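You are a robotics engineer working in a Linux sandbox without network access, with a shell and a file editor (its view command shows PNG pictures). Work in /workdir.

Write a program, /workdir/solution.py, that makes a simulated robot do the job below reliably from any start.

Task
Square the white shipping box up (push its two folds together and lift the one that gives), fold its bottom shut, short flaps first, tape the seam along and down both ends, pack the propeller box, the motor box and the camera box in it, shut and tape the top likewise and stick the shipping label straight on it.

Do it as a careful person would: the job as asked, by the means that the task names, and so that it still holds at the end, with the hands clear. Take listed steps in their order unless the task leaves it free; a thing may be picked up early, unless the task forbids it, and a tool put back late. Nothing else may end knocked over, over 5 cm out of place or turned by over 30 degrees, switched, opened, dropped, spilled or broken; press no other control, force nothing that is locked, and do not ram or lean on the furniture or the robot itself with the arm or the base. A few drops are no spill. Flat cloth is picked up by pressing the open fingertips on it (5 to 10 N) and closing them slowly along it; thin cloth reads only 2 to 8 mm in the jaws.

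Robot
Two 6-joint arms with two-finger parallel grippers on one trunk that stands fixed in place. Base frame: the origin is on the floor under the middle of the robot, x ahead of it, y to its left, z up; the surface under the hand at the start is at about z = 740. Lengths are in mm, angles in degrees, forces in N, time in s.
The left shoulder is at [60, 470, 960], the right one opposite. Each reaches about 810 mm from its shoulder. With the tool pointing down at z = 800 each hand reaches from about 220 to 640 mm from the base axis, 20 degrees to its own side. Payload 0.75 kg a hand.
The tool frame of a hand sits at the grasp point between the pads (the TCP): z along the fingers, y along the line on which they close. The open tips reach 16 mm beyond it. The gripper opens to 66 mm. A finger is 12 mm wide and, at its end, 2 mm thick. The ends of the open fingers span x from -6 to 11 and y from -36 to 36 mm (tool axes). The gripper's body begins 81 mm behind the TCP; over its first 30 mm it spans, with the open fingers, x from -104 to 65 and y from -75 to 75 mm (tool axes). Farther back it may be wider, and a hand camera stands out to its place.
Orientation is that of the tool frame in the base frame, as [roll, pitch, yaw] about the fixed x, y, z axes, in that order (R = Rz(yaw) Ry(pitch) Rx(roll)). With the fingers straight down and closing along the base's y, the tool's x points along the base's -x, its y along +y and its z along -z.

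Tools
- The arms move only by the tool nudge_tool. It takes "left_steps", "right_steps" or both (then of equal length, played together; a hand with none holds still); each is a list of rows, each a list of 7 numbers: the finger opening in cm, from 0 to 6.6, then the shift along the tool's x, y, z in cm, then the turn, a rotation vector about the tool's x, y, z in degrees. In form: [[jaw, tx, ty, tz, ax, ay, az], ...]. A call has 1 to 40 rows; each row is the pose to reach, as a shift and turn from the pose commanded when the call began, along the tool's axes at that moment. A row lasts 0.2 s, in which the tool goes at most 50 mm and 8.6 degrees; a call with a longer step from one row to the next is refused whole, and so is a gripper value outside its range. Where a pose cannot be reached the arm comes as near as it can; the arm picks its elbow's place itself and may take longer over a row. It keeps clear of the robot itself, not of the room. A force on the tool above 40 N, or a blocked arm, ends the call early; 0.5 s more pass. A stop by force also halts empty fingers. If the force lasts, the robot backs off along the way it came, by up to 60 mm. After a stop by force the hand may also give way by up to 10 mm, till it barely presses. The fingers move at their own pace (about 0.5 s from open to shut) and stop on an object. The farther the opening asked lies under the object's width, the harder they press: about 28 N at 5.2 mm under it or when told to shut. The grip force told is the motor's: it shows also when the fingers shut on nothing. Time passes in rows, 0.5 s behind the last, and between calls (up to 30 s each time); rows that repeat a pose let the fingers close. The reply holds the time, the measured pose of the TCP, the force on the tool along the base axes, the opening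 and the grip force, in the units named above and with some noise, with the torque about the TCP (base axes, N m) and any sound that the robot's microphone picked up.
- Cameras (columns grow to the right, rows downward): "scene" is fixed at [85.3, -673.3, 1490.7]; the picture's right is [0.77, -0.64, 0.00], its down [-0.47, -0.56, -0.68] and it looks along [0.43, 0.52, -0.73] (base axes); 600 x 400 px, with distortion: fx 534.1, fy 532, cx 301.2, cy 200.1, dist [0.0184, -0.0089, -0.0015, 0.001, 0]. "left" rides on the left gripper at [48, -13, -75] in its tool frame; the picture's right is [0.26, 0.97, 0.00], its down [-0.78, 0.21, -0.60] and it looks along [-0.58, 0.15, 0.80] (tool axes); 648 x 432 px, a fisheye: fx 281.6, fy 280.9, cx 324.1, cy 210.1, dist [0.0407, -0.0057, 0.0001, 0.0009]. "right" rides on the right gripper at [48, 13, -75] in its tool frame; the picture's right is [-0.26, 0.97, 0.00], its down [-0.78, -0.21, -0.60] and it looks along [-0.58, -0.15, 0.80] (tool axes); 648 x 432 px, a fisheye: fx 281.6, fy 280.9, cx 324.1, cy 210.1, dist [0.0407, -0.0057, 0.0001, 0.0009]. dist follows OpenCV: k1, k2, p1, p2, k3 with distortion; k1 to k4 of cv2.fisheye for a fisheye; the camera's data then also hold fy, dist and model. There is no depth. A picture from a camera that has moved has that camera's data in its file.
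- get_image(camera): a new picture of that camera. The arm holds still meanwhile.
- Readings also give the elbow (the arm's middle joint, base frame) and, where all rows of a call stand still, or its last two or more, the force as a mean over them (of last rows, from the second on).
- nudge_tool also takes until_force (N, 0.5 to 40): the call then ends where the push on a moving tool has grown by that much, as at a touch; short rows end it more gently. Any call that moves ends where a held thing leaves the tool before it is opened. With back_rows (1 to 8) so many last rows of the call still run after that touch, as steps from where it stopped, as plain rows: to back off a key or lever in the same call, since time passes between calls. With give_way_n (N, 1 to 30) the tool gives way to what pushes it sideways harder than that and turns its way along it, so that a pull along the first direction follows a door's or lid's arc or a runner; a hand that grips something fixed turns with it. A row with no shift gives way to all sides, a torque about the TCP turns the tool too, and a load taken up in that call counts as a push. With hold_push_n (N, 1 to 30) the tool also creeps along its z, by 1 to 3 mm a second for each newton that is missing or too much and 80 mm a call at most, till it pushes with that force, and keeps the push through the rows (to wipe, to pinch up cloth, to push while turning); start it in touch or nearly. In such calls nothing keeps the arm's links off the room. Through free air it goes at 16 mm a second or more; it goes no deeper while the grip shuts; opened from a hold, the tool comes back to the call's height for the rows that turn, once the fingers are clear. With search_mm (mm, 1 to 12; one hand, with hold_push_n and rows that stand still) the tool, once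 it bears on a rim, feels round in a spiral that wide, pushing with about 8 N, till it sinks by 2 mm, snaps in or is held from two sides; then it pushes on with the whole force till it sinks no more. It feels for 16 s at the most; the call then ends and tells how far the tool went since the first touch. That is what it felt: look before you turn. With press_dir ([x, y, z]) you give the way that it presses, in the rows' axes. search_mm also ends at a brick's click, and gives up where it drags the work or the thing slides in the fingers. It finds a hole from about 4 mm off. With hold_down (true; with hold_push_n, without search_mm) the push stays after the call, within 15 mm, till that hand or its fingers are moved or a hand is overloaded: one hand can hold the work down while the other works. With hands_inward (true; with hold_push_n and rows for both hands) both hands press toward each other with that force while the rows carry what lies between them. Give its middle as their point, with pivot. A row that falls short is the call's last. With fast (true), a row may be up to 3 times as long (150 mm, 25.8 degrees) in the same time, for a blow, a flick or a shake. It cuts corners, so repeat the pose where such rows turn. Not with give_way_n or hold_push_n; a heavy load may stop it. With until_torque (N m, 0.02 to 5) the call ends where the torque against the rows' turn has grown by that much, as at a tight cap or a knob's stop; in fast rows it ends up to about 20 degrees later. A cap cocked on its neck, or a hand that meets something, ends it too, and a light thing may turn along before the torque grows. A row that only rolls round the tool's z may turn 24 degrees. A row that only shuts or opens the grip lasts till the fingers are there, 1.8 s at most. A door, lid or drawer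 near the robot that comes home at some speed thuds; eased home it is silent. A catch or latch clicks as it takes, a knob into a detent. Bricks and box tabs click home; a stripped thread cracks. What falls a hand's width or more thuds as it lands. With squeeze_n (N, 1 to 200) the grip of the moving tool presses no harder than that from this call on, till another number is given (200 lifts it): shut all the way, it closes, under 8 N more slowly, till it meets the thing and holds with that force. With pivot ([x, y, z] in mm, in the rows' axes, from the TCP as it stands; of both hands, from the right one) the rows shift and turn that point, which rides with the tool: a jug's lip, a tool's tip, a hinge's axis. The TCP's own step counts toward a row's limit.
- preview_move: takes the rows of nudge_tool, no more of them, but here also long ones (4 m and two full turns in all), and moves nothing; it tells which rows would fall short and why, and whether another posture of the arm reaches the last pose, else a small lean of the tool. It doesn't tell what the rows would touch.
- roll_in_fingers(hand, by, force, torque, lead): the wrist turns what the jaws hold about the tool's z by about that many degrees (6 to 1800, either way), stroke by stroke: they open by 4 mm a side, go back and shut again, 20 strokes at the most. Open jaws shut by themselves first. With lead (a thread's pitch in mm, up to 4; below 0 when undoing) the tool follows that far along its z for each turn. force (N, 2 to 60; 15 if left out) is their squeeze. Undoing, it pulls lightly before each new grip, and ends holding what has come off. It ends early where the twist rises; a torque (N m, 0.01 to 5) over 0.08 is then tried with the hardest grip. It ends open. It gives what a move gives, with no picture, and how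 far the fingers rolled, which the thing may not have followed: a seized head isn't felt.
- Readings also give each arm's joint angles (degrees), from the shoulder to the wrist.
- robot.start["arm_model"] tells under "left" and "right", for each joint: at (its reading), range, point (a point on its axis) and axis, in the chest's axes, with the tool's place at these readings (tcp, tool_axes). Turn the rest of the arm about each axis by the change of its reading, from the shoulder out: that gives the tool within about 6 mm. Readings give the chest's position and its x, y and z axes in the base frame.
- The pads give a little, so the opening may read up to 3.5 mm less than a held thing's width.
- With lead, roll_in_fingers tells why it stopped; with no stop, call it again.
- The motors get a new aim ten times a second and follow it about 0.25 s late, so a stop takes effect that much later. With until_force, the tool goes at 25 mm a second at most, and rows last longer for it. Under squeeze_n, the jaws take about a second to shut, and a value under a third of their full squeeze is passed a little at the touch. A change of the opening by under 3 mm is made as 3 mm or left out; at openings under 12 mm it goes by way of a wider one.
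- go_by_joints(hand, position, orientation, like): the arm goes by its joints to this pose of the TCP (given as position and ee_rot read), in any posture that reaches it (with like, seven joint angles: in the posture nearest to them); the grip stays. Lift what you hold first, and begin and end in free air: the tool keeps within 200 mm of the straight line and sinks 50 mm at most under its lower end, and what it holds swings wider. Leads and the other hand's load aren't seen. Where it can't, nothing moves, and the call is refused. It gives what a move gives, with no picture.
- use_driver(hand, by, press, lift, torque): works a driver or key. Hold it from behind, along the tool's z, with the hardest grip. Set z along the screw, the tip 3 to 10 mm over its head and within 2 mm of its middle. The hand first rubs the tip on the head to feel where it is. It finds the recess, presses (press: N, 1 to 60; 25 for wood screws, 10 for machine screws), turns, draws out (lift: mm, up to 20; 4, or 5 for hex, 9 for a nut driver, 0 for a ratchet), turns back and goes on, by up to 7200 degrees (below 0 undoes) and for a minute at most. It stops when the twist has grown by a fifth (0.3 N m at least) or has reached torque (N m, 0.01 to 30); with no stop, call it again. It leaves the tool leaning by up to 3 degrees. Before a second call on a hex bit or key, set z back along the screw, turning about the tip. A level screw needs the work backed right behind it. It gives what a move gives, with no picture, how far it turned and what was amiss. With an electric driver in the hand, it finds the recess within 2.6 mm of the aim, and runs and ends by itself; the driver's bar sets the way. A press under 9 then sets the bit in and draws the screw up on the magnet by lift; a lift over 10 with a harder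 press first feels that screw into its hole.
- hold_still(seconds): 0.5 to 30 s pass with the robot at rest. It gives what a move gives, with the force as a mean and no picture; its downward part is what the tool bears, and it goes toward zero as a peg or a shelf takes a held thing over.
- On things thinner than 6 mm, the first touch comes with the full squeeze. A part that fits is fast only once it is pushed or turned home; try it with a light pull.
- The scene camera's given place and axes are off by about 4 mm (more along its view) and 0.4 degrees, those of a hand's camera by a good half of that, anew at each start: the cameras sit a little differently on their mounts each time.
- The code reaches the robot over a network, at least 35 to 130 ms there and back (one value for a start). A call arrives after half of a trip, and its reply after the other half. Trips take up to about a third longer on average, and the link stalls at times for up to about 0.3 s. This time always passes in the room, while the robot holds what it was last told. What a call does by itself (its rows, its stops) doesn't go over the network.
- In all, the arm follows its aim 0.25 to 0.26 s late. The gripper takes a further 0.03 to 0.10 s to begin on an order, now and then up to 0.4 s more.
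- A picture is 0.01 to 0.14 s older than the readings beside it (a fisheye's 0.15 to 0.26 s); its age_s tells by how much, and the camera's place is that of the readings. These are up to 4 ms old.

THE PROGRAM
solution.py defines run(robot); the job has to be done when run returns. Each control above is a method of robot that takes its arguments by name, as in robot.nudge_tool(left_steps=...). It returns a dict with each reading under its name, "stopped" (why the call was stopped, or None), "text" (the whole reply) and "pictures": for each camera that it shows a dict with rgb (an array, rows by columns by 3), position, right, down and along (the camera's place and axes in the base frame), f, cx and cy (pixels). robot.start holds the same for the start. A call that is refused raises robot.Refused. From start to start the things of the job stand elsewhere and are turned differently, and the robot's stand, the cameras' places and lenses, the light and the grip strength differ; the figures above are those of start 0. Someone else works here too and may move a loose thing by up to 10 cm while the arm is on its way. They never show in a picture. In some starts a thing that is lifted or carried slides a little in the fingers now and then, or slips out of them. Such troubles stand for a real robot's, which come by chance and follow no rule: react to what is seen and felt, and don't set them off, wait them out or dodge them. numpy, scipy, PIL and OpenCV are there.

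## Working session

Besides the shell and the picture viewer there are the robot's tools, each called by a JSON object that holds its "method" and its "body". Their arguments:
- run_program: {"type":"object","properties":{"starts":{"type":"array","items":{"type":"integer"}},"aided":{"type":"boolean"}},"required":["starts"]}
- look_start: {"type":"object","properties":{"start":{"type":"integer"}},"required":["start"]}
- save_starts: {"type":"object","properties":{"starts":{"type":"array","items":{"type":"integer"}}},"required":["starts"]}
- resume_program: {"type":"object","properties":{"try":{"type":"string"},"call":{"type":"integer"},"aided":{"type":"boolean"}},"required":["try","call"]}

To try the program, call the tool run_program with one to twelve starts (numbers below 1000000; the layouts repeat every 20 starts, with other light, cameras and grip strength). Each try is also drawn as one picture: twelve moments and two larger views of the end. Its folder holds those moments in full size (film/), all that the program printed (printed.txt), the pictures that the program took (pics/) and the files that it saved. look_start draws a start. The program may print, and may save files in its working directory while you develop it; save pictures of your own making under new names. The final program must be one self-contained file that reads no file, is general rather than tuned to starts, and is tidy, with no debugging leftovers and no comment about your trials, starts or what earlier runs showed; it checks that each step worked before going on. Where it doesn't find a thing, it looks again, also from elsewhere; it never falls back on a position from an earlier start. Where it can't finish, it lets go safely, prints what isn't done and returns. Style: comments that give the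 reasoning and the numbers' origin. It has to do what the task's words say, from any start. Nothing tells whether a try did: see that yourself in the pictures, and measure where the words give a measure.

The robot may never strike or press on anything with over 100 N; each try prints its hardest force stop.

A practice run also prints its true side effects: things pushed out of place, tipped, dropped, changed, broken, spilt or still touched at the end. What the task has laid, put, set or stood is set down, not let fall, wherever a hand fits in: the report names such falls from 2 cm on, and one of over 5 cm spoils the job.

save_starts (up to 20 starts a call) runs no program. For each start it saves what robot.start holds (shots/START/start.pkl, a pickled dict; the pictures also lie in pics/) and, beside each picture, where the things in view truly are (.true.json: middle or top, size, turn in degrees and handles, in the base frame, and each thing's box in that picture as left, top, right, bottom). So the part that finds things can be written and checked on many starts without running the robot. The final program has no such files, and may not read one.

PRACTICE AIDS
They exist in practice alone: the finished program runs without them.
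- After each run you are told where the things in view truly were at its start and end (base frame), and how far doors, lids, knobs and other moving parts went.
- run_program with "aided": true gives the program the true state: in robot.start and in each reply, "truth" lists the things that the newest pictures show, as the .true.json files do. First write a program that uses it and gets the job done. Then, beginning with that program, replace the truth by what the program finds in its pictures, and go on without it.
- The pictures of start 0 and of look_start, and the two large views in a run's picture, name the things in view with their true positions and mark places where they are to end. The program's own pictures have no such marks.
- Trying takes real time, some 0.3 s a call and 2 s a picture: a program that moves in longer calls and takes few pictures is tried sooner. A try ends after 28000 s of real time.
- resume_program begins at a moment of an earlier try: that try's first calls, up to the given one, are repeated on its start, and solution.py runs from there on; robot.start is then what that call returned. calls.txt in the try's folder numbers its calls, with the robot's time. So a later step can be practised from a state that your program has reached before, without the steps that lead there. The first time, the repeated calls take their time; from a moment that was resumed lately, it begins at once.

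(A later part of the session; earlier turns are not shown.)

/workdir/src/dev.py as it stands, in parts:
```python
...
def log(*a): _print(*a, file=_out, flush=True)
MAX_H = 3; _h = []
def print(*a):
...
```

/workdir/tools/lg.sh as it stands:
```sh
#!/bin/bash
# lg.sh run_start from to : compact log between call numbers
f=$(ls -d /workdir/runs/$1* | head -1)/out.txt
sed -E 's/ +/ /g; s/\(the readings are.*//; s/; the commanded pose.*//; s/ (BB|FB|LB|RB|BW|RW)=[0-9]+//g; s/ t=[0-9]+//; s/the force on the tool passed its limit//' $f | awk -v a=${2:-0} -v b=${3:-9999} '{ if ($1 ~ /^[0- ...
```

{"method": "run_program", "body": {"starts": [42,44,45,46], "aided": true}}

```text
start 42: the program ran to its end; ended at 1364 s after 732 calls; force stops 0; side effects: none; picture: runs/103_start42/film.png
truly, at the start (base frame, mm): white shipping box middle [327.0, -126.0, 742.0], turned -94.0 degrees; propeller box middle [381.0, 81.0, 755.0], turned -83.0 degrees; white shipping box inside top [283.0, -123.0, 818.0], turned -94.0 degrees; motor box middle [258.0, 96.0, 760.0], turned -87.0 degrees; camera box middle [317.0, 213.0, 757.0], turned -154.0 degrees; shipping label middle [489.0, 138.0, 815.0], turned -85.0 degrees; white shipping box left wall middle [330.0, -91.0, 748.0], turned to 2.0 degrees (shut 90.0, open 0.0); white shipping box left top flap middle [415.0, -97.0, 748.0], turned to 0.0 degrees (shut 90.0, open 0.0); white shipping box left bottom flap middle [245.0, -85.0, 748.0], turned to 0.0 degrees (shut 90.0, open 0.0); white shipping box front top flap middle [416.0, -133.0, 742.0], turned to 0.0 degrees (shut 90.0, open 0.0); white shipping box front bottom flap middle [239.0, -120.0, 742.0], turned to 0.0 degrees (shut 90.0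, open 0.0); white shipping box back wall middle [317.0, -276.0, 751.0], turned to 178.0 degrees (shut 90.0, open 0.0); white shipping box back top flap middle [406.0, -282.0, 751.0], turned to 0.0 degrees (shut 90.0, open 0.0); white shipping box back bottom flap middle [228.0, -270.0, 751.0], turned to 0.0 degrees (shut 90.0, open 0.0); white shipping box right wall middle [315.0, -311.0, 744.0], turned to 2.0 degrees (shut 90.0, open 0.0); white shipping box right top flap middle [399.0, -317.0, 744.0], turned to -0.0 degrees (shut 90.0, open 0.0)
truly, at the end (base frame, mm): white shipping box middle [297.0, -148.0, 793.0], turned 138.0 degrees; blue tape gun middle [353.0, -557.0, 769.0], turned 15.0 degrees; green clip-in battery middle [330.0, 497.0, 754.0], turned -90.0 degrees; nose camera middle [232.0, 530.0, 750.0], turned -90.0 degrees; purple flight controller middle [230.0, 600.0, 745.0], turned -90.0 degrees; top plate middle [333.0, 590.0, 747.0], turned -90.0 degrees; red trainer propeller middle [481.0, 550.0, 750.0], turned 0.0 degrees; white shipping box front top flap middle [322.0, -120.0, 843.0], turned to 90.2 degrees (shut 90.0, open 0.0); white shipping box left top flap middle [400.0, -140.0, 839.0], turned to 91.0 degrees (shut 90.0, open 0.0); white shipping box left wall middle [429.0, -165.0, 792.0], turned to 87.5 degrees (shut 90.0, open 0.0)
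truly, parts that move: white shipping box left wall turns from 90 (shut) to 0 (open) degrees: 2 at the start, 2 to 130.2 on the way, 87.5 at the end; white shipping box left top flap turns from 90 (shut) to 0 (open) degrees: 0 at the start, -0.6 to 155.1 on the way, 91 at the end; white shipping box left bottom flap turns from 90 (shut) to 0 (open) degrees: 0 at the start, -0.6 to 154.7 on the way, 89.7 at the end; white shipping box front top flap turns from 90 (shut) to 0 (open) degrees: 0 at the start, -68 to 90.4 on the way, 90.2 at the end; white shipping box front bottom flap turns from 90 (shut) to 0 (open) degrees: 0 at the start, -0.3 to 90.5 on the way, 90 at the end; white shipping box back wall turns from 90 (shut) to 0 (open) degrees: 178 at the start, 49.8 to 178 on the way, 92.5 at the end; white shipping box back top flap turns from 90 (shut) to 0 (open) degrees: 0 at the start, -64.3 to 90.4 on the way, 90.2 at the end; white shipping box back bottom flap turns from 90 (shut) to 0 (open) degrees: 0 at the start, -1.2 to 90.4 on the way, 90 at the end
The box is packed, taped and labelled.

start 44: the program ran to its end; ended at 1208 s after 669 calls; force stops 0; side effects: none; picture: runs/103_start44/film.png
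truly, at the start (base frame, mm): white shipping box middle [436.0, -221.0, 742.0], turned -79.0 degrees; propeller box middle [444.0, -9.0, 755.0], turned -91.0 degrees; white shipping box inside top [392.0, -229.0, 818.0], turned -79.0 degrees; motor box middle [323.0, -36.0, 760.0], turned -28.0 degrees; camera box middle [382.0, 144.0, 757.0], turned -2.0 degrees; shipping label middle [527.0, 34.0, 815.0], turned -80.0 degrees; white shipping box back bottom flap middle [376.0, -384.0, 751.0], turned to 0.0 degrees (shut 90.0, open 0.0); white shipping box back wall middle [464.0, -368.0, 751.0], turned to 178.0 degrees (shut 90.0, open 0.0); white shipping box right bottom flap middle [387.0, -418.0, 744.0], turned to -0.0 degrees (shut 90.0, open 0.0); label feeder middle [553.0, 38.0, 777.0], turned -80.0 degrees; white shipping box front bottom flap middle [349.0, -237.0, 742.0], turned to 0.0 degrees (shut 90.0, open 0.0); white shipping box right wall middle [470.0, -403.0, 744.0], turned to 2.0 degrees (shut 90.0, open 0.0); white shipping box left bottom flap middle [346.0, -202.0, 748.0], turned to 0.0 degrees (shut 90.0, open 0.0); white shipping box left wall middle [430.0, -186.0, 748.0], turned to 2.0 degrees (shut 90.0, open 0.0); white shipping box back top flap middle [551.0, -352.0, 751.0], turned to 0.0 degrees (shut 90.0, open 0.0); white shipping box right top flap middle [554.0, -387.0, 744.0], turned to -0.0 degrees (shut 90.0, open 0.0)
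truly, at the end (base frame, mm): white shipping box middle [317.0, -125.0, 866.0], turned -37.0 degrees; propeller box middle [353.0, 281.0, 755.0], turned 1.0 degrees; white shipping box inside top [364.0, -64.0, 911.0], turned -37.0 degrees; motor box middle [492.0, 277.0, 760.0], turned 0.0 degrees; camera box middle [382.0, 144.0, 757.0], turned -2.0 degrees; shipping label middle [527.0, 34.0, 815.0], turned -80.0 degrees; nose camera middle [331.0, 480.0, 750.0], turned -90.0 degrees; green clip-in battery middle [430.0, 447.0, 754.0], turned -90.0 degrees; purple flight controller middle [330.0, 550.0, 745.0], turned -90.0 degrees; top plate middle [433.0, 540.0, 747.0], turned -90.0 degrees; white shipping box front bottom flap middle [341.0, -95.0, 917.0], turned to 90.2 degrees (shut 90.0, open 0.0); white shipping box right bottom flap middle [426.0, -110.0, 913.0], turned to 90.9 degrees (shut 90.0, open 0.0); blue tape gun middle [456.0, -694.0, 769.0], turned 12.0 degrees; white shipping box right wall middle [456.0, -134.0, 866.0], turned to 87.4 degrees (shut 90.0, open 0.0); speed controller deck middle [375.0, 660.0, 752.0], turned -90.0 degrees
truly, parts that move: white shipping box back bottom flap turns from 90 (shut) to 0 (open) degrees: 0 at the start, -1.5 to 90.3 on the way, 90 at the end; white shipping box back wall turns from 90 (shut) to 0 (open) degrees: 178 at the start, 48.3 to 178 on the way, 92.6 at the end; white shipping box right bottom flap turns from 90 (shut) to 0 (open) degrees: -0 at the start, -0.9 to 154.1 on the way, 90.9 at the end; white shipping box front bottom flap turns from 90 (shut) to 0 (open) degrees: 0 at the start, -1.5 to 90.3 on the way, 90.2 at the end; white shipping box right wall turns from 90 (shut) to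 0 (open) degrees: 2 at the start, 2 to 131.7 on the way, 87.4 at the end; white shipping box left bottom flap turns from 90 (shut) to 0 (open) degrees: 0 at the start, -1.6 to 154.8 on the way, 90.5 at the end; white shipping box left wall turns from 90 (shut) to 0 (open) degrees: 2 at the start, 2 to 131.7 on the way, 87.4 at the end; white shipping box back top flap turns from 90 (shut) to 0 (open) degrees: 0 at the start, -2.2 to 1.7 on the way, -0.9 at the end
While trying to tape the bottom: the tape gun has left the fingers.
Giving up: could not tape the bottom. Not done: tape the bottom; turn the box over; bend the long top flaps ou

start 45: the program ran to its end; ended at 1936 s after 1043 calls; force stops 1, the hardest at 40 N; side effects: none; picture: runs/103_start45/film.png
truly, at the start (base frame, mm): white shipping box middle [354.0, -49.0, 742.0], turned -104.0 degrees; propeller box middle [299.0, 381.0, 755.0], turned 26.0 degrees; white shipping box inside top [311.0, -38.0, 818.0], turned -104.0 degrees; motor box middle [392.0, 268.0, 760.0], turned -111.0 degrees; camera box middle [293.0, 171.0, 757.0], turned -177.0 degrees; shipping label middle [509.0, 235.0, 815.0], turned -55.0 degrees; white shipping box left wall middle [363.0, -15.0, 748.0], turned to 2.0 degrees (shut 90.0, open 0.0); white shipping box left bottom flap middle [280.0, 6.0, 748.0], turned to 0.0 degrees (shut 90.0, open 0.0); white shipping box left top flap middle [445.0, -36.0, 748.0], turned to 0.0 degrees (shut 90.0, open 0.0); white shipping box front bottom flap middle [268.0, -27.0, 742.0], turned to 0.0 degrees (shut 90.0, open 0.0); white shipping box front top flap middle [440.0, -71.0, 742.0], turned to 0.0 degrees (shut 90.0, open 0.0); label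 feeder middle [530.0, 250.0, 777.0], turned -55.0 degrees; white shipping box back wall middle [317.0, -194.0, 751.0], turned to 178.0 degrees (shut 90.0, open 0.0); white shipping box back bottom flap middle [231.0, -172.0, 751.0], turned to 0.0 degrees (shut 90.0, open 0.0); white shipping box back top flap middle [403.0, -216.0, 751.0], turned to 0.0 degrees (shut 90.0, open 0.0); leaflet middle [640.0, -97.0, 873.0], turned -77.0 degrees
truly, at the end (base frame, mm): white shipping box middle [304.0, -216.0, 793.0], turned 163.0 degrees; shipping label middle [337.0, -114.0, 845.0], turned -108.0 degrees; blue tape gun middle [393.0, -424.0, 769.0], turned -8.0 degrees; white shipping box front top flap middle [315.0, -179.0, 843.0], turned to 90.1 degrees (shut 90.0, open 0.0); white shipping box left top flap middle [396.0, -164.0, 839.0], turned to 89.8 degrees (shut 90.0, open 0.0); white shipping box right top flap middle [255.0, -120.0, 839.0], turned to 89.8 degrees (shut 90.0, open 0.0); label feeder middle [531.0, 250.0, 777.0], turned -55.0 degrees; white shipping box back top flap middle [336.0, -105.0, 843.0], turned to 90.1 degrees (shut 90.0, open 0.0); white shipping box left wall middle [432.0, -175.0, 793.0], turned to 88.9 degrees (shut 90.0, open 0.0)
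truly, parts that move: white shipping box left wall turns from 90 (shut) to 0 (open) degrees: 2 at the start, 2 to 131.1 on the way, 88.9 at the end; white shipping box left bottom flap turns from 90 (shut) to 0 (open) degrees: 0 at the start, -1 to 152.9 on the way, 89.7 at the end; white shipping box left top flap turns from 90 (shut) to 0 (open) degrees: 0 at the start, -0.3 to 153.9 on the way, 89.8 at the end; white shipping box front bottom flap turns from 90 (shut) to 0 (open) degrees: 0 at the start, -1.5 to 90.5 on the way, 89.9 at the end; white shipping box front top flap turns from 90 (shut) to 0 (open) degrees: 0 at the start, -63.7 to 90.3 on the way, 90.1 at the end; white shipping box back wall turns from 90 (shut) to 0 (open) degrees: 178 at the start, 48.9 to 178 on the way, 91.1 at the end; white shipping box back bottom flap turns from 90 (shut) to 0 (open) degrees: 0 at the start, -1.5 to 90.4 on the way, 90 at the end; white shipping box back top flap turns from 90 (shut) to 0 (open) degrees: 0 at the start, -63.6 to 90.3 on the way, 90.1 at the end
While trying to tape the top: no room to tape the shipping box.
While trying to tape the top: no room to tape the shipping box.
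The box is packed, taped and labelled.

start 46: the program ran to its end; ended at 980 s after 557 calls; force stops 0; side effects: none; picture: runs/103_start46/film.png
truly, at the start (base frame, mm): white shipping box middle [333.0, -180.0, 742.0], turned -90.0 degrees; propeller box middle [343.0, 55.0, 755.0], turned -88.0 degrees; white shipping box inside top [288.0, -180.0, 818.0], turned -90.0 degrees; motor box middle [505.0, -34.0, 760.0], turned -49.0 degrees; camera box middle [242.0, 68.0, 757.0], turned -156.0 degrees; shipping label middle [465.0, 85.0, 815.0], turned -90.0 degrees; white shipping box back top flap middle [422.0, -330.0, 751.0], turned to 0.0 degrees (shut 90.0, open 0.0); white shipping box front top flap middle [422.0, -180.0, 742.0], turned to 0.0 degrees (shut 90.0, open 0.0); label feeder middle [491.0, 85.0, 777.0], turned -90.0 degrees; white shipping box back wall middle [333.0, -330.0, 751.0], turned to 178.0 degrees (shut 90.0, open 0.0); white shipping box left top flap middle [418.0, -145.0, 748.0], turned to 0.0 degrees (shut 90.0, open 0.0); white shipping box left wall middle [333.0, -145.0, 748.0], turned to 2.0 degrees (shut 90.0, open 0.0); white shipping box back bottom flap middle [244.0, -330.0, 751.0], turned to 0.0 degrees (shut 90.0, open 0.0); leaflet middle [724.0, -245.0, 873.0], turned -90.0 degrees; white shipping box front bottom flap middle [244.0, -180.0, 742.0], turned to 0.0 degrees (shut 90.0, open 0.0); white shipping box left bottom flap middle [248.0, -145.0, 748.0], turned to 0.0 degrees (shut 90.0, open 0.0)
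truly, at the end (base frame, mm): white shipping box middle [287.0, -79.0, 792.0], turned 139.0 degrees; propeller box middle [368.0, -45.0, 762.0], turned -132.0 degrees; white shipping box inside top [337.0, -21.0, 748.0], turned 139.0 degrees; motor box middle [344.0, 26.0, 766.0], turned 50.0 degrees; camera box middle [407.0, 229.0, 757.0], turned -179.0 degrees; shipping label middle [465.0, 85.0, 815.0], turned -90.0 degrees; green clip-in battery middle [330.0, 447.0, 754.0], turned -90.0 degrees; label feeder middle [491.0, 85.0, 777.0], turned -90.0 degrees; white shipping box back top flap middle [397.0, 56.0, 875.0], turned to -32.5 degrees (shut 90.0, open 0.0); red trainer propeller middle [481.0, 500.0, 750.0], turned 0.0 degrees; white shipping box back wall middle [383.0, 41.0, 792.0], turned to 92.6 degrees (shut 90.0, open 0.0); white shipping box right top flap middle [251.0, 54.0, 877.0], turned to 0.7 degrees (shut 90.0, open 0.0); white shipping box right wall middle [251.0, 55.0, 792.0], turned to 87.4 degrees (shut 90.0, open 0.0); top plate middle [333.0, 540.0, 747.0], turned -90.0 degrees; white shipping box back bottom flap middle [358.0, 12.0, 742.0], turned to 90.0 degrees (shut 90.0, open 0.0); white shipping box right bottom flap middle [281.0, 31.0, 746.0], turned to 90.0 degrees (shut 90.0, open 0.0)
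truly, parts that move: white shipping box back top flap turns from 90 (shut) to 0 (open) degrees: 0 at the start, -66.7 to 1.6 on the way, -32.5 at the end; white shipping box front top flap turns from 90 (shut) to 0 (open) degrees: 0 at the start, -66.7 to 3.3 on the way, -32.5 at the end; white shipping box back wall turns from 90 (shut) to 0 (open) degrees: 178 at the start, 48.3 to 178 on the way, 92.6 at the end; white shipping box left top flap turns from 90 (shut) to 0 (open) degrees: 0 at the start, -0.7 to 0 on the way, -0.2 at the end; white shipping box left wall turns from 90 (shut) to 0 (open) degrees: 2 at the start, 2 to 131.7 on the way, 87.4 at the end; white shipping box back bottom flap turns from 90 (shut) to 0 (open) degrees: 0 at the start, -1.7 to 90.6 on the way, 90 at the end; white shipping box front bottom flap turns from 90 (shut) to 0 (open) degrees: 0 at the start, -0.1 to 90.6 on the way, 90.3 at the end; white shipping box left bottom flap turns from 90 (shut) to 0 (open) degrees: 0 at the start, -0.7 to 156.4 on the way, 90 at the end
While trying to tape the bottom: the tape gun has left the fingers.
While trying to tape the bottom: the tape gun has left the fingers.
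While trying to pack the camera box: the camera box has been moved.
```

```bash
cd /workdir; sed -i 's/^MAX_H = 3/MAX_H = 7/' src/dev.py; tools/lg.sh 103_start44 300 900 | grep -v "look \|room [1-9][0-9]" | cut -c1-150| head -50
```

```text
 301 hold tape gun [ 558.5 -190.4 997.9] 144.0 met 0.82 | off [-1.5 -1.4 1.9] yaw 144.0 tilt 90 moved [ 5.3 -0. 5.2] [0.4 1.3 0.7]
 heard 313:rip 316:rip 317:rip, rip 321:snap
 340 hold tape gun [ 252.1 10.3 1166. ] -65.3 met 0.79 | off [-1.9 -0.7 5. ] yaw -67.0 tilt 78 moved [-10.1 0. -4.4] [ -0. -13.3 -0.3]
 tape ########....... ............... ##+.................................. facing 0.67 -0.47
 share (5, 2, 8) 54 0.06
 share (5, 2, 8) 14 0.00
 share (5, 2, 8) 14 0.86
STEP 365 tape the bottom cpu=40
 380 hold tape gun [ 445.5 -695.1 769.8] 11.2 met 0.76 | off [-3.5 1.9 0.8] yaw 10.0 tilt 0 moved [ 3.9 -0.3 3.9] [ 0.4 0.4 -0.3]
 382 hold tape gun [ 476.2 -686.3 919.5] 13.6 met 0.82 | off [1.2 2.7 3.5] yaw 12.0 tilt 53 moved [ 3.9 -0.2 4.9] [0.3 1.9 0.7]
 383 hold tape gun [ 476.3 -686.4 919.9] 13.7 met 0.84 | off [1.3 2.6 3.9] yaw 12.0 tilt 53 moved [ 3.9 -0.3 5. ] [0.4 1.9 0.8]
 394 hold tape gun [ 552.9 -188.9 998.2] 141.9 met 0.82 | off [-1.1 -0.9 2.2] yaw 142.0 tilt 90 moved [ 3.7 -0.2 4.9] [0.1 2.4 0.9]
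 heard 402:rip 405:rip 410:snap
 429 hold tape gun [ 247.9 11.6 1165.6] -64.1 met 0.74 | off [-2.1 -0.4 4.6] yaw -66.0 tilt 79 moved [-9.3 0. -2.9] [ 0. -12.2 -0.5]
 tape ########....... ............... ##+.................................. facing 0.68 -0.47
 share (5, 2, 8) 54 0.06
 share (5, 2, 8) 14 0.00
 share (5, 2, 8) 14 0.86
STEP 454 tape the bottom cpu=42
 466 hold tape gun [ 449.5 -691.6 770.1] 11.9 met 0.79 | off [-3.5 1.4 1.1] yaw 10.0 tilt 0 moved [ 3.8 -0.4 4.5] [ 0.5 0.5 -0.2]
 468 hold tape gun [ 479.7 -686.4 921.6] 12.9 met 0.84 | off [1.7 2.6 3.6] yaw 12.0 tilt 53 moved [ 4. -0. 5.7] [0.7 1.7 0.6]
 469 hold tape gun [ 479.7 -686.3 921.8] 12.7 met 0.85 | off [1.7 2.7 3.8] yaw 12.0 tilt 53 moved [4. 0.1 5.8] [0.9 1.7 0.5]
 479 hold tape gun [ 547.6 -188.6 998.4] 143.7 met 0.85 | off [-1.4 -0.6 2.4] yaw 144.0 tilt 90 moved [3.9 0.2 5.6] [0.6 2.2 0.5]
 heard 490:rip 493:rip 494:rip 498:snap 509:rip 510:rip 511:rip 515:snap
 517 hold tape gun [ 245.4 14.9 1163.2] -57.6 met 0.75 | off [-2.6 -0.1 5.2] yaw -58.0 tilt 82 moved [-11.2 -0.1 -3.2] [ 0.3 -8.9 -0.6]
 520 hold tape gun [ 470.7 -690.1 909.9] 12.2 met 0.79 | off [1.7 1.9 5.9] yaw 13.0 tilt 63 moved [-1. 0.1 0.2] [ 0.1 11.1 0. ]
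 tape ###########+... ............... ##+........................+######### facing 0.68 -0.47
 share (5, 2, 8) 54 0.30
 share (5, 2, 8) 14 0.00
STEP 546 tape the bottom cpu=45
 558 hold tape gun [ 452.9 -693.9 770.3] 13.2 met 0.80 | off [-4.1 2.1 1.3] yaw 12.0 tilt 0 moved [ 4.8 -0.3 3.8] [ 0.2 0.5 -0.2]
 560 hold tape gun [ 481.4 -686.4 919.9] 15.0 met 0.81 | off [1.4 2.6 3.9] yaw 14.0 tilt 54 moved [ 4.8 -0.2 4.4] [0.5 1.8 0.7]
 561 hold tape gun [ 481.5 -686.6 920.1] 15.3 met 0.83 | off [1.5 2.4 4.1] yaw 14.0 tilt 53 moved [ 4.7 -0.4 4.4] [0.4 1.8 0.8]
 574 hold tape gun [ 549.1 -189. 998. ] 106.1 met 0.81 | off [-1.9 -1. 2. ] yaw 107.0 tilt 97 moved [ 3.9 -0.3 4.3] [-0.1 9.4 0.6]
 heard 580:rip, rip 583:rip 584:rip 588:snap 601:rip 605:snap
 607 hold tape gun [ 249.7 23.6 1163.9] -36.0 met 0.79 | off [0.7 0.6 3.9] yaw -43.0 tilt 88 moved [-6.9 -0.6 -5.8] [ 0.5 0.3 -2.8]
 610 hold tape gun [ 474.7 -687.2 914.7] 15.7 met 0.78 | off [-0.3 1.8 4.7] yaw 14.0 tilt 57 moved [0.1 0.8 2.5] [-0.2 5.1 3. ]
 tape ############... ....#######.... ##+........................+######### facing 0.68 -0.47
 share (5, 2, 8) 54 0.30
 share (5, 2, 8) 14 0.79
STEP 632 tape the bottom cpu=47
 642 hold tape gun [ 453. -692.8 769.9] 12.4 met 0.83 | off [-3. 2.2 0.9] yaw 11.0 tilt 0 moved [ 5.1 -0.4 4.6] [-0.1 0.7 -0.5]
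 call 643 STOP stopped in row 5 (right hand): the held thing left the tool
PRINT While trying to tape the bottom: the tape gun has left the fingers.
 tape ############... ...########.... ##+........................++######## facing 0.67 -0.47
 share (5, 2, 8) 54 0.30
 share (5, 2, 8) 14 0.71
PRINT Giving up: could not tape the bottom. Not done: tape the bottom; turn the box over; bend the long top flaps out; pack the propeller box; pack th
END 669 cpu=49
```

```bash
cd /workdir; tools/lg.sh 103_start46 200 900 | grep -v "look on\|room [1-9][0-9]\|STEP.*flaps" | cut -c1-150| head -40; echo; tools/lg.sh 103_start45 0 1900 | grep -v "look \|room [1-9][0-9]\|STEP.*flaps" | cut -c1-150| tail -62
```

```text
STEP 205 square the box cpu=21
 call 256 STOP stopped in row 3 (left hand): the held thing left the tool
STEP 285 tape the bottom cpu=27
 297 hold tape gun [ 453.8 -683.2 770. ] 1.0 met 0.86 | off [-7.2 -1.2 1. ] yaw 0.0 tilt 0 moved [ 3. -0.3 4. ] [0.2 0.3 0.2]
 call 298 STOP stopped in row 5 (right hand): the held thing left the tool
PRINT While trying to tape the bottom: the tape gun has left the fingers.
 312 look tape gun [ 458.7 -682.9 769. ] 1.5 met -1.00 | off [-2.3 0.1 0. ] yaw 0.0 tilt 0
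STEP 312 tape the bottom cpu=28
 324 hold tape gun [ 486.5 -680.9 922.7] 1.1 met 0.81 | off [-2.5 -0.9 2.7] yaw 0.0 tilt 52 moved [ 3.5 -0.2 4.3] [0.5 0.1 0.5]
 325 hold tape gun [ 486.6 -681. 923.1] 1.0 met 0.79 | off [-2.4 -1. 3.1] yaw 0.0 tilt 52 moved [ 3.5 -0.2 4.7] [0.6 0.3 0.5]
 heard 344:rip 346:rip 349:rip 350:rip 354:rip, rip, rip, rip 355:rip 358:rip 364:rip 365:rip 369:snap
 call 373 STOP stopped in row 17 (right hand): the held thing left the tool
PRINT While trying to tape the bottom: the tape gun has left the fingers.
 386 look tape gun [ 451.3 -671.2 769. ] 50.8 met -1.00 | off [-3.7 1.8 0. ] yaw 50.0 tilt 0
 tape +###########... ###########.... ##################################### facing 0.66 -0.47
STEP 396 turn the box over cpu=31
 share (5, 2, 8) 54 0.00
 share (5, 2, 8) 54 0.00
STEP 459 pack the propeller box cpu=68
 504 hold propeller box [317.8 -2.7 925.9] -133.7 met 0.79 | off [-1.2 -2.7 -1.1] yaw -133.0 tilt 11 moved [-1.5 -0. -0.4] [ 0.5 6.7 -0.9]
 share 2 651 0.24
STEP 519 pack the motor box cpu=70
 share 3 651 0.27
STEP 553 pack the camera box cpu=71
PRINT While trying to pack the camera box: the camera box has been moved.
END 557 cpu=71

 share (5, 2, 8) 54 0.00
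STEP 404 pack the propeller box cpu=39
 419 hold propeller box [299.8 388. 752.9] 27.2 met 0.76 | off [ 0.8 7. -2.1] yaw 26.0 tilt 0 moved [ 2.7 0.4 -5.4] [ 0.4 -0.9 0.3]
 421 hold propeller box [295.9 388.3 825.1] 27.5 met 0.79 | off [-0.1 7.3 -2.9] yaw 27.0 tilt 0 moved [ 2.1 0.5 -4.9] [ 0.4 -0.5 0.1]
 share 2 651 0.22
STEP 439 pack the motor box cpu=41
 439 pick motor room 2 ()
 pick room 2
 2 left q5 [391. 275. 777.] [-33. 19. 130. 28. 9. -44.]
 30 left things [391. 275. 817.] 35 [398. 278. 800.]
 share 3 651 0.22
STEP 469 pack the camera box cpu=42
 share 4 651 0.07
STEP 568 tape the top cpu=92
 610 hold tape gun [ 512.9 -517.8 918.2] 23.9 met 0.84 | off [6.9 8.2 2.2] yaw 23.0 tilt 52 moved [ 3.4 -0.3 3.9] [ 0.6 0.7 -0. ]
 610 tape shippi room -12 (45, 0)
 tape room -12
 -12 right body [104. -64. 945.] 49 [ 184. -115. 824.]
 10 right q5 [ 307. -162. 1032.] [ 52. -21. 135. -17. 11. -9.]
PRINT While trying to tape the top: no room to tape the shipping box.
STEP 626 tape the top cpu=119
 626 shove shippi room 3 (0, 50, 0) [ 338.2 -180.5 63.3 91.1]
 shove room 3
 14 left stretch [381. -95. 834.]
 15 right body [ 263. -266. 829.] 17 [ 209. -348. 848.]
 646 shove shippi room 3 (0, 50, 0) [ 342. -182.8 63.4 90.9]
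 shove room 3
 10 left stretch [385. -97. 834.]
 13 left q2 [385. -97. 822.] [ -50. 64. 37. -44. 65. -100.]
 670 shove shippi room 5 (0, 50, 0) [ 345.7 -179.3 62.9 91.2]
 710 hold tape gun [ 488.1 -525.9 770.2] 24.7 met 0.82 | off [4.1 6.1 1.2] yaw 24.0 tilt 0 moved [ 3.7 -0.2 3.6] [ 0.7 0. -0.4]
 712 hold tape gun [ 517.6 -515.7 919.3] 24.7 met 0.84 | off [7.6 8.3 2.3] yaw 24.0 tilt 51 moved [ 3.7 -0.3 4. ] [ 0.6 -0.6 0.2]
 712 tape shippi room -9 (45, 0)
 tape room -9
 -9 right body [108. -60. 944.] 49 [ 187. -112. 824.]
 6 right q5 [ 309. -162. 1031.] [ 52. -20. 135. -25. 10. -1.]
PRINT While trying to tape the top: no room to tape the shipping box.
STEP 726 tape the top cpu=190
 726 shove shippi room 5 (0, 50, 0) [ 340.4 -175.2 64.4 91.1]
 750 shove shippi room 5 (0, 50, 0) [ 340.6 -178.2 63.7 90.9]
 774 shove shippi room 6 (0, 50, 0) [ 345.6 -171.3 63.8 90.6]
 809 hold tape gun [ 521.9 -507.6 920.9] 26.5 met 0.83 | off [6.9 7.4 2.9] yaw 25.0 tilt 52 moved [ 3.5 -0.7 3.7] [ 0.5 -0.3 0.3]
 809 tape shippi room -7 (45, 0)
 tape room -7
 -7 right body [109. -60. 945.] 49 [ 189. -111. 824.]
 6 right q5 [ 312. -159. 1032.] [ 51. -19. 134. -11. 10. -15.]
 810 hold tape gun [ 522.1 -507.8 921.2] 26.5 met 0.83 | off [7.1 7.2 3.2] yaw 25.0 tilt 52 moved [ 3.5 -0.7 3.8] [ 0.5 -0.3 0.4]
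 heard 828:rip 830:snap, rip, rip 833:rip 834:rip 838:rip, rip, rip, rip 839:rip 844:rip 850:rip 851:snap
 tape ############### ########..++... ##################################### facing 0.66 -0.47
 share (5, 2, 8) 14 0.86
STEP 884 stick the label on cpu=275
 884 shove shippi room 9 (0, 50, 0) [ 372.3 -158.8 64.2 91.3]
 967 stick shippi room -1 (0,)
 stick room -1
 -1 left body [243. -57. 859.] 15 [165. 13. 851.]
 2 left body read [243. -57. 859.] 15 [162. 13. 854.]
 share (5, 2, 8) 54 0.74
 share (5, 2, 8) 18 0.00
STEP 1010 put the tape gun back cpu=285
 1026 hold tape gun [ 494.4 -514.7 833.9] 26.4 met 0.62 | off [8.4 9.3 6.9] yaw 26.0 tilt 19 moved [ 0.1 -0.2 2. ] [ 0.5 -8.3 1.4]
PRINT The box is packed, taped and labelled.
END 1043 cpu=286
```

```bash
cd /workdir; cat src/watch_tape.py; grep STEP runs/103_start44/out.txt | head -8; grep -h "look tape gun" runs/103_start4[456]/out.txt | cut -c1-150 | head -5; sed -n '/^def share/,$p' final/4see.py
```

```text
_do, _move = Dev.do, Dev.move
def do_(s, action, thing, *a, **k):
    s.watching = action.__name__ == 'tape'
    try: _do(s, action, thing, *a, **k)
    finally: s.watching = False
def move_(s, **k):
    r = _move(s, **k)
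    if getattr(s, 'watching', False) and 'right' in k:
        a = s.arms['right']; B = inv(s.box.rim()); at = lambda T: apply(B @ T @ s.gun.in_hand, s.gun.tip)
        extra = ''
        if at(a.goal)[1] < PIC_Y:
            s.shoot('scene'); s.shoot('right'); s.shoot('left'); tr = s.robot.truth
            g = tr.get('blue tape gun'); b = tr.get('white shipping box')
            extra = 'gun %s %s %s d%s box %s %s %s' % (g['centre'], g.get('yaw'), g.get('tilt'), (s.gun.frame()[:3, 3] - g['centre']).round(), b['centre'], b.get('yaw'), b.get('tilt'))
        log('    w', s.n(), 'goal', at(a.goal).round(), 'at', at(a.pose), 'F', (B[:3, :3] @ s.reply['right_force']).round(), s.robot.heard, extra); s.robot.heard = []
    return r
PIC_Y = -100
Dev.do, Dev.move = do_, move_
STEP 51 lay the tape gun ready t=96 cpu=8
STEP 82 open the flat box t=137 cpu=9
STEP 177 stand the box bottom up t=296 cpu=16
STEP 194 square the box t=338 cpu=20
STEP 214 fold the bottom's short flaps t=380 cpu=22
STEP 254 fold the bottom's long flaps t=456 cpu=35
STEP 273 tape the bottom t=484 cpu=37
STEP 365 tape the bottom t=658 cpu=40
   82 look tape gun [ 441.9 -697.4  769. ] 10.8 met -1.00 | off [0.9 4.6 0. ] yaw 10.0 tilt 0
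   657 look tape gun [ 456.4 -689.6  769. ] 13.1 met -1.00 | off [0.4 4.4 0. ] yaw 12.0 tilt 0
   85 look tape gun [ 485.4 -538.3  769. ] 20.4 met -1.00 | off [6.4 9.7 0. ] yaw 19.0 tilt 0
   1041 look tape gun [ 400.6 -415.1  769. ] -6.3 met -1.00 | off [7.6 8.9 0. ] yaw -8.0 tilt 0
   87 look tape gun [ 458.1 -681.8  769. ] 0.8 met -1.00 | off [-1.9  0.2  0. ] yaw 0.0 tilt 0
def share(shots, points, colour, outward=None):
    """The share of the points that have this colour (or one of these) in some shot, among those that any shot shows.

    Points on a face with the normal `outward` count only in the shots that face it.
    """
    facing = [shot for shot in shots if outward is None or unit(shot.frames()[0][:3, 3] - points.mean(axis=0)) @ outward > 0.3]
    kinds = np.array([shot.kind_at(shot.pixels(points)[None])[0] for shot in facing] + [np.full(len(points), UNSEEN)])
    return np.isin(kinds, colour).any(axis=0).sum() / max((kinds != UNSEEN).any(axis=0).sum(), 1)
```

```bash
cd /workdir; ls; wc -l final/*.py; cat r.sh b.sh
```

```text
__pycache__
b.sh
final
final_bak10
out.txt
pics
r.sh
runs
shots
solution.py
src
start0
tools
v
   197 final/1geo.py
   190 final/2bot.py
   271 final/3plan.py
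   308 final/4see.py
   244 final/5things.py
   479 final/6acts.py
   184 final/7look.py
   153 final/8plan.py
   276 final/9job.py
  2302 total
#!/bin/bash
# r.sh [run call [stop_at]]: dev build
cd /workdir; : > /tmp/r.py
[ -n "$1" ] && [ "$1" != - ] && echo "RESUME = ('$(basename $(ls -d runs/$1*|head -1))', $2)" >> /tmp/r.py
[ -n "$3" ] && echo "STOP_AT = \"$3\"" >> /tmp/r.py
./b.sh final/*.py src/dev.py /tmp/r.py $EXTRA
#!/bin/bash
cd /workdir; cat "$@" > solution.py; python3 -m py_compile solution.py && echo built $(wc -l < solution.py)
```

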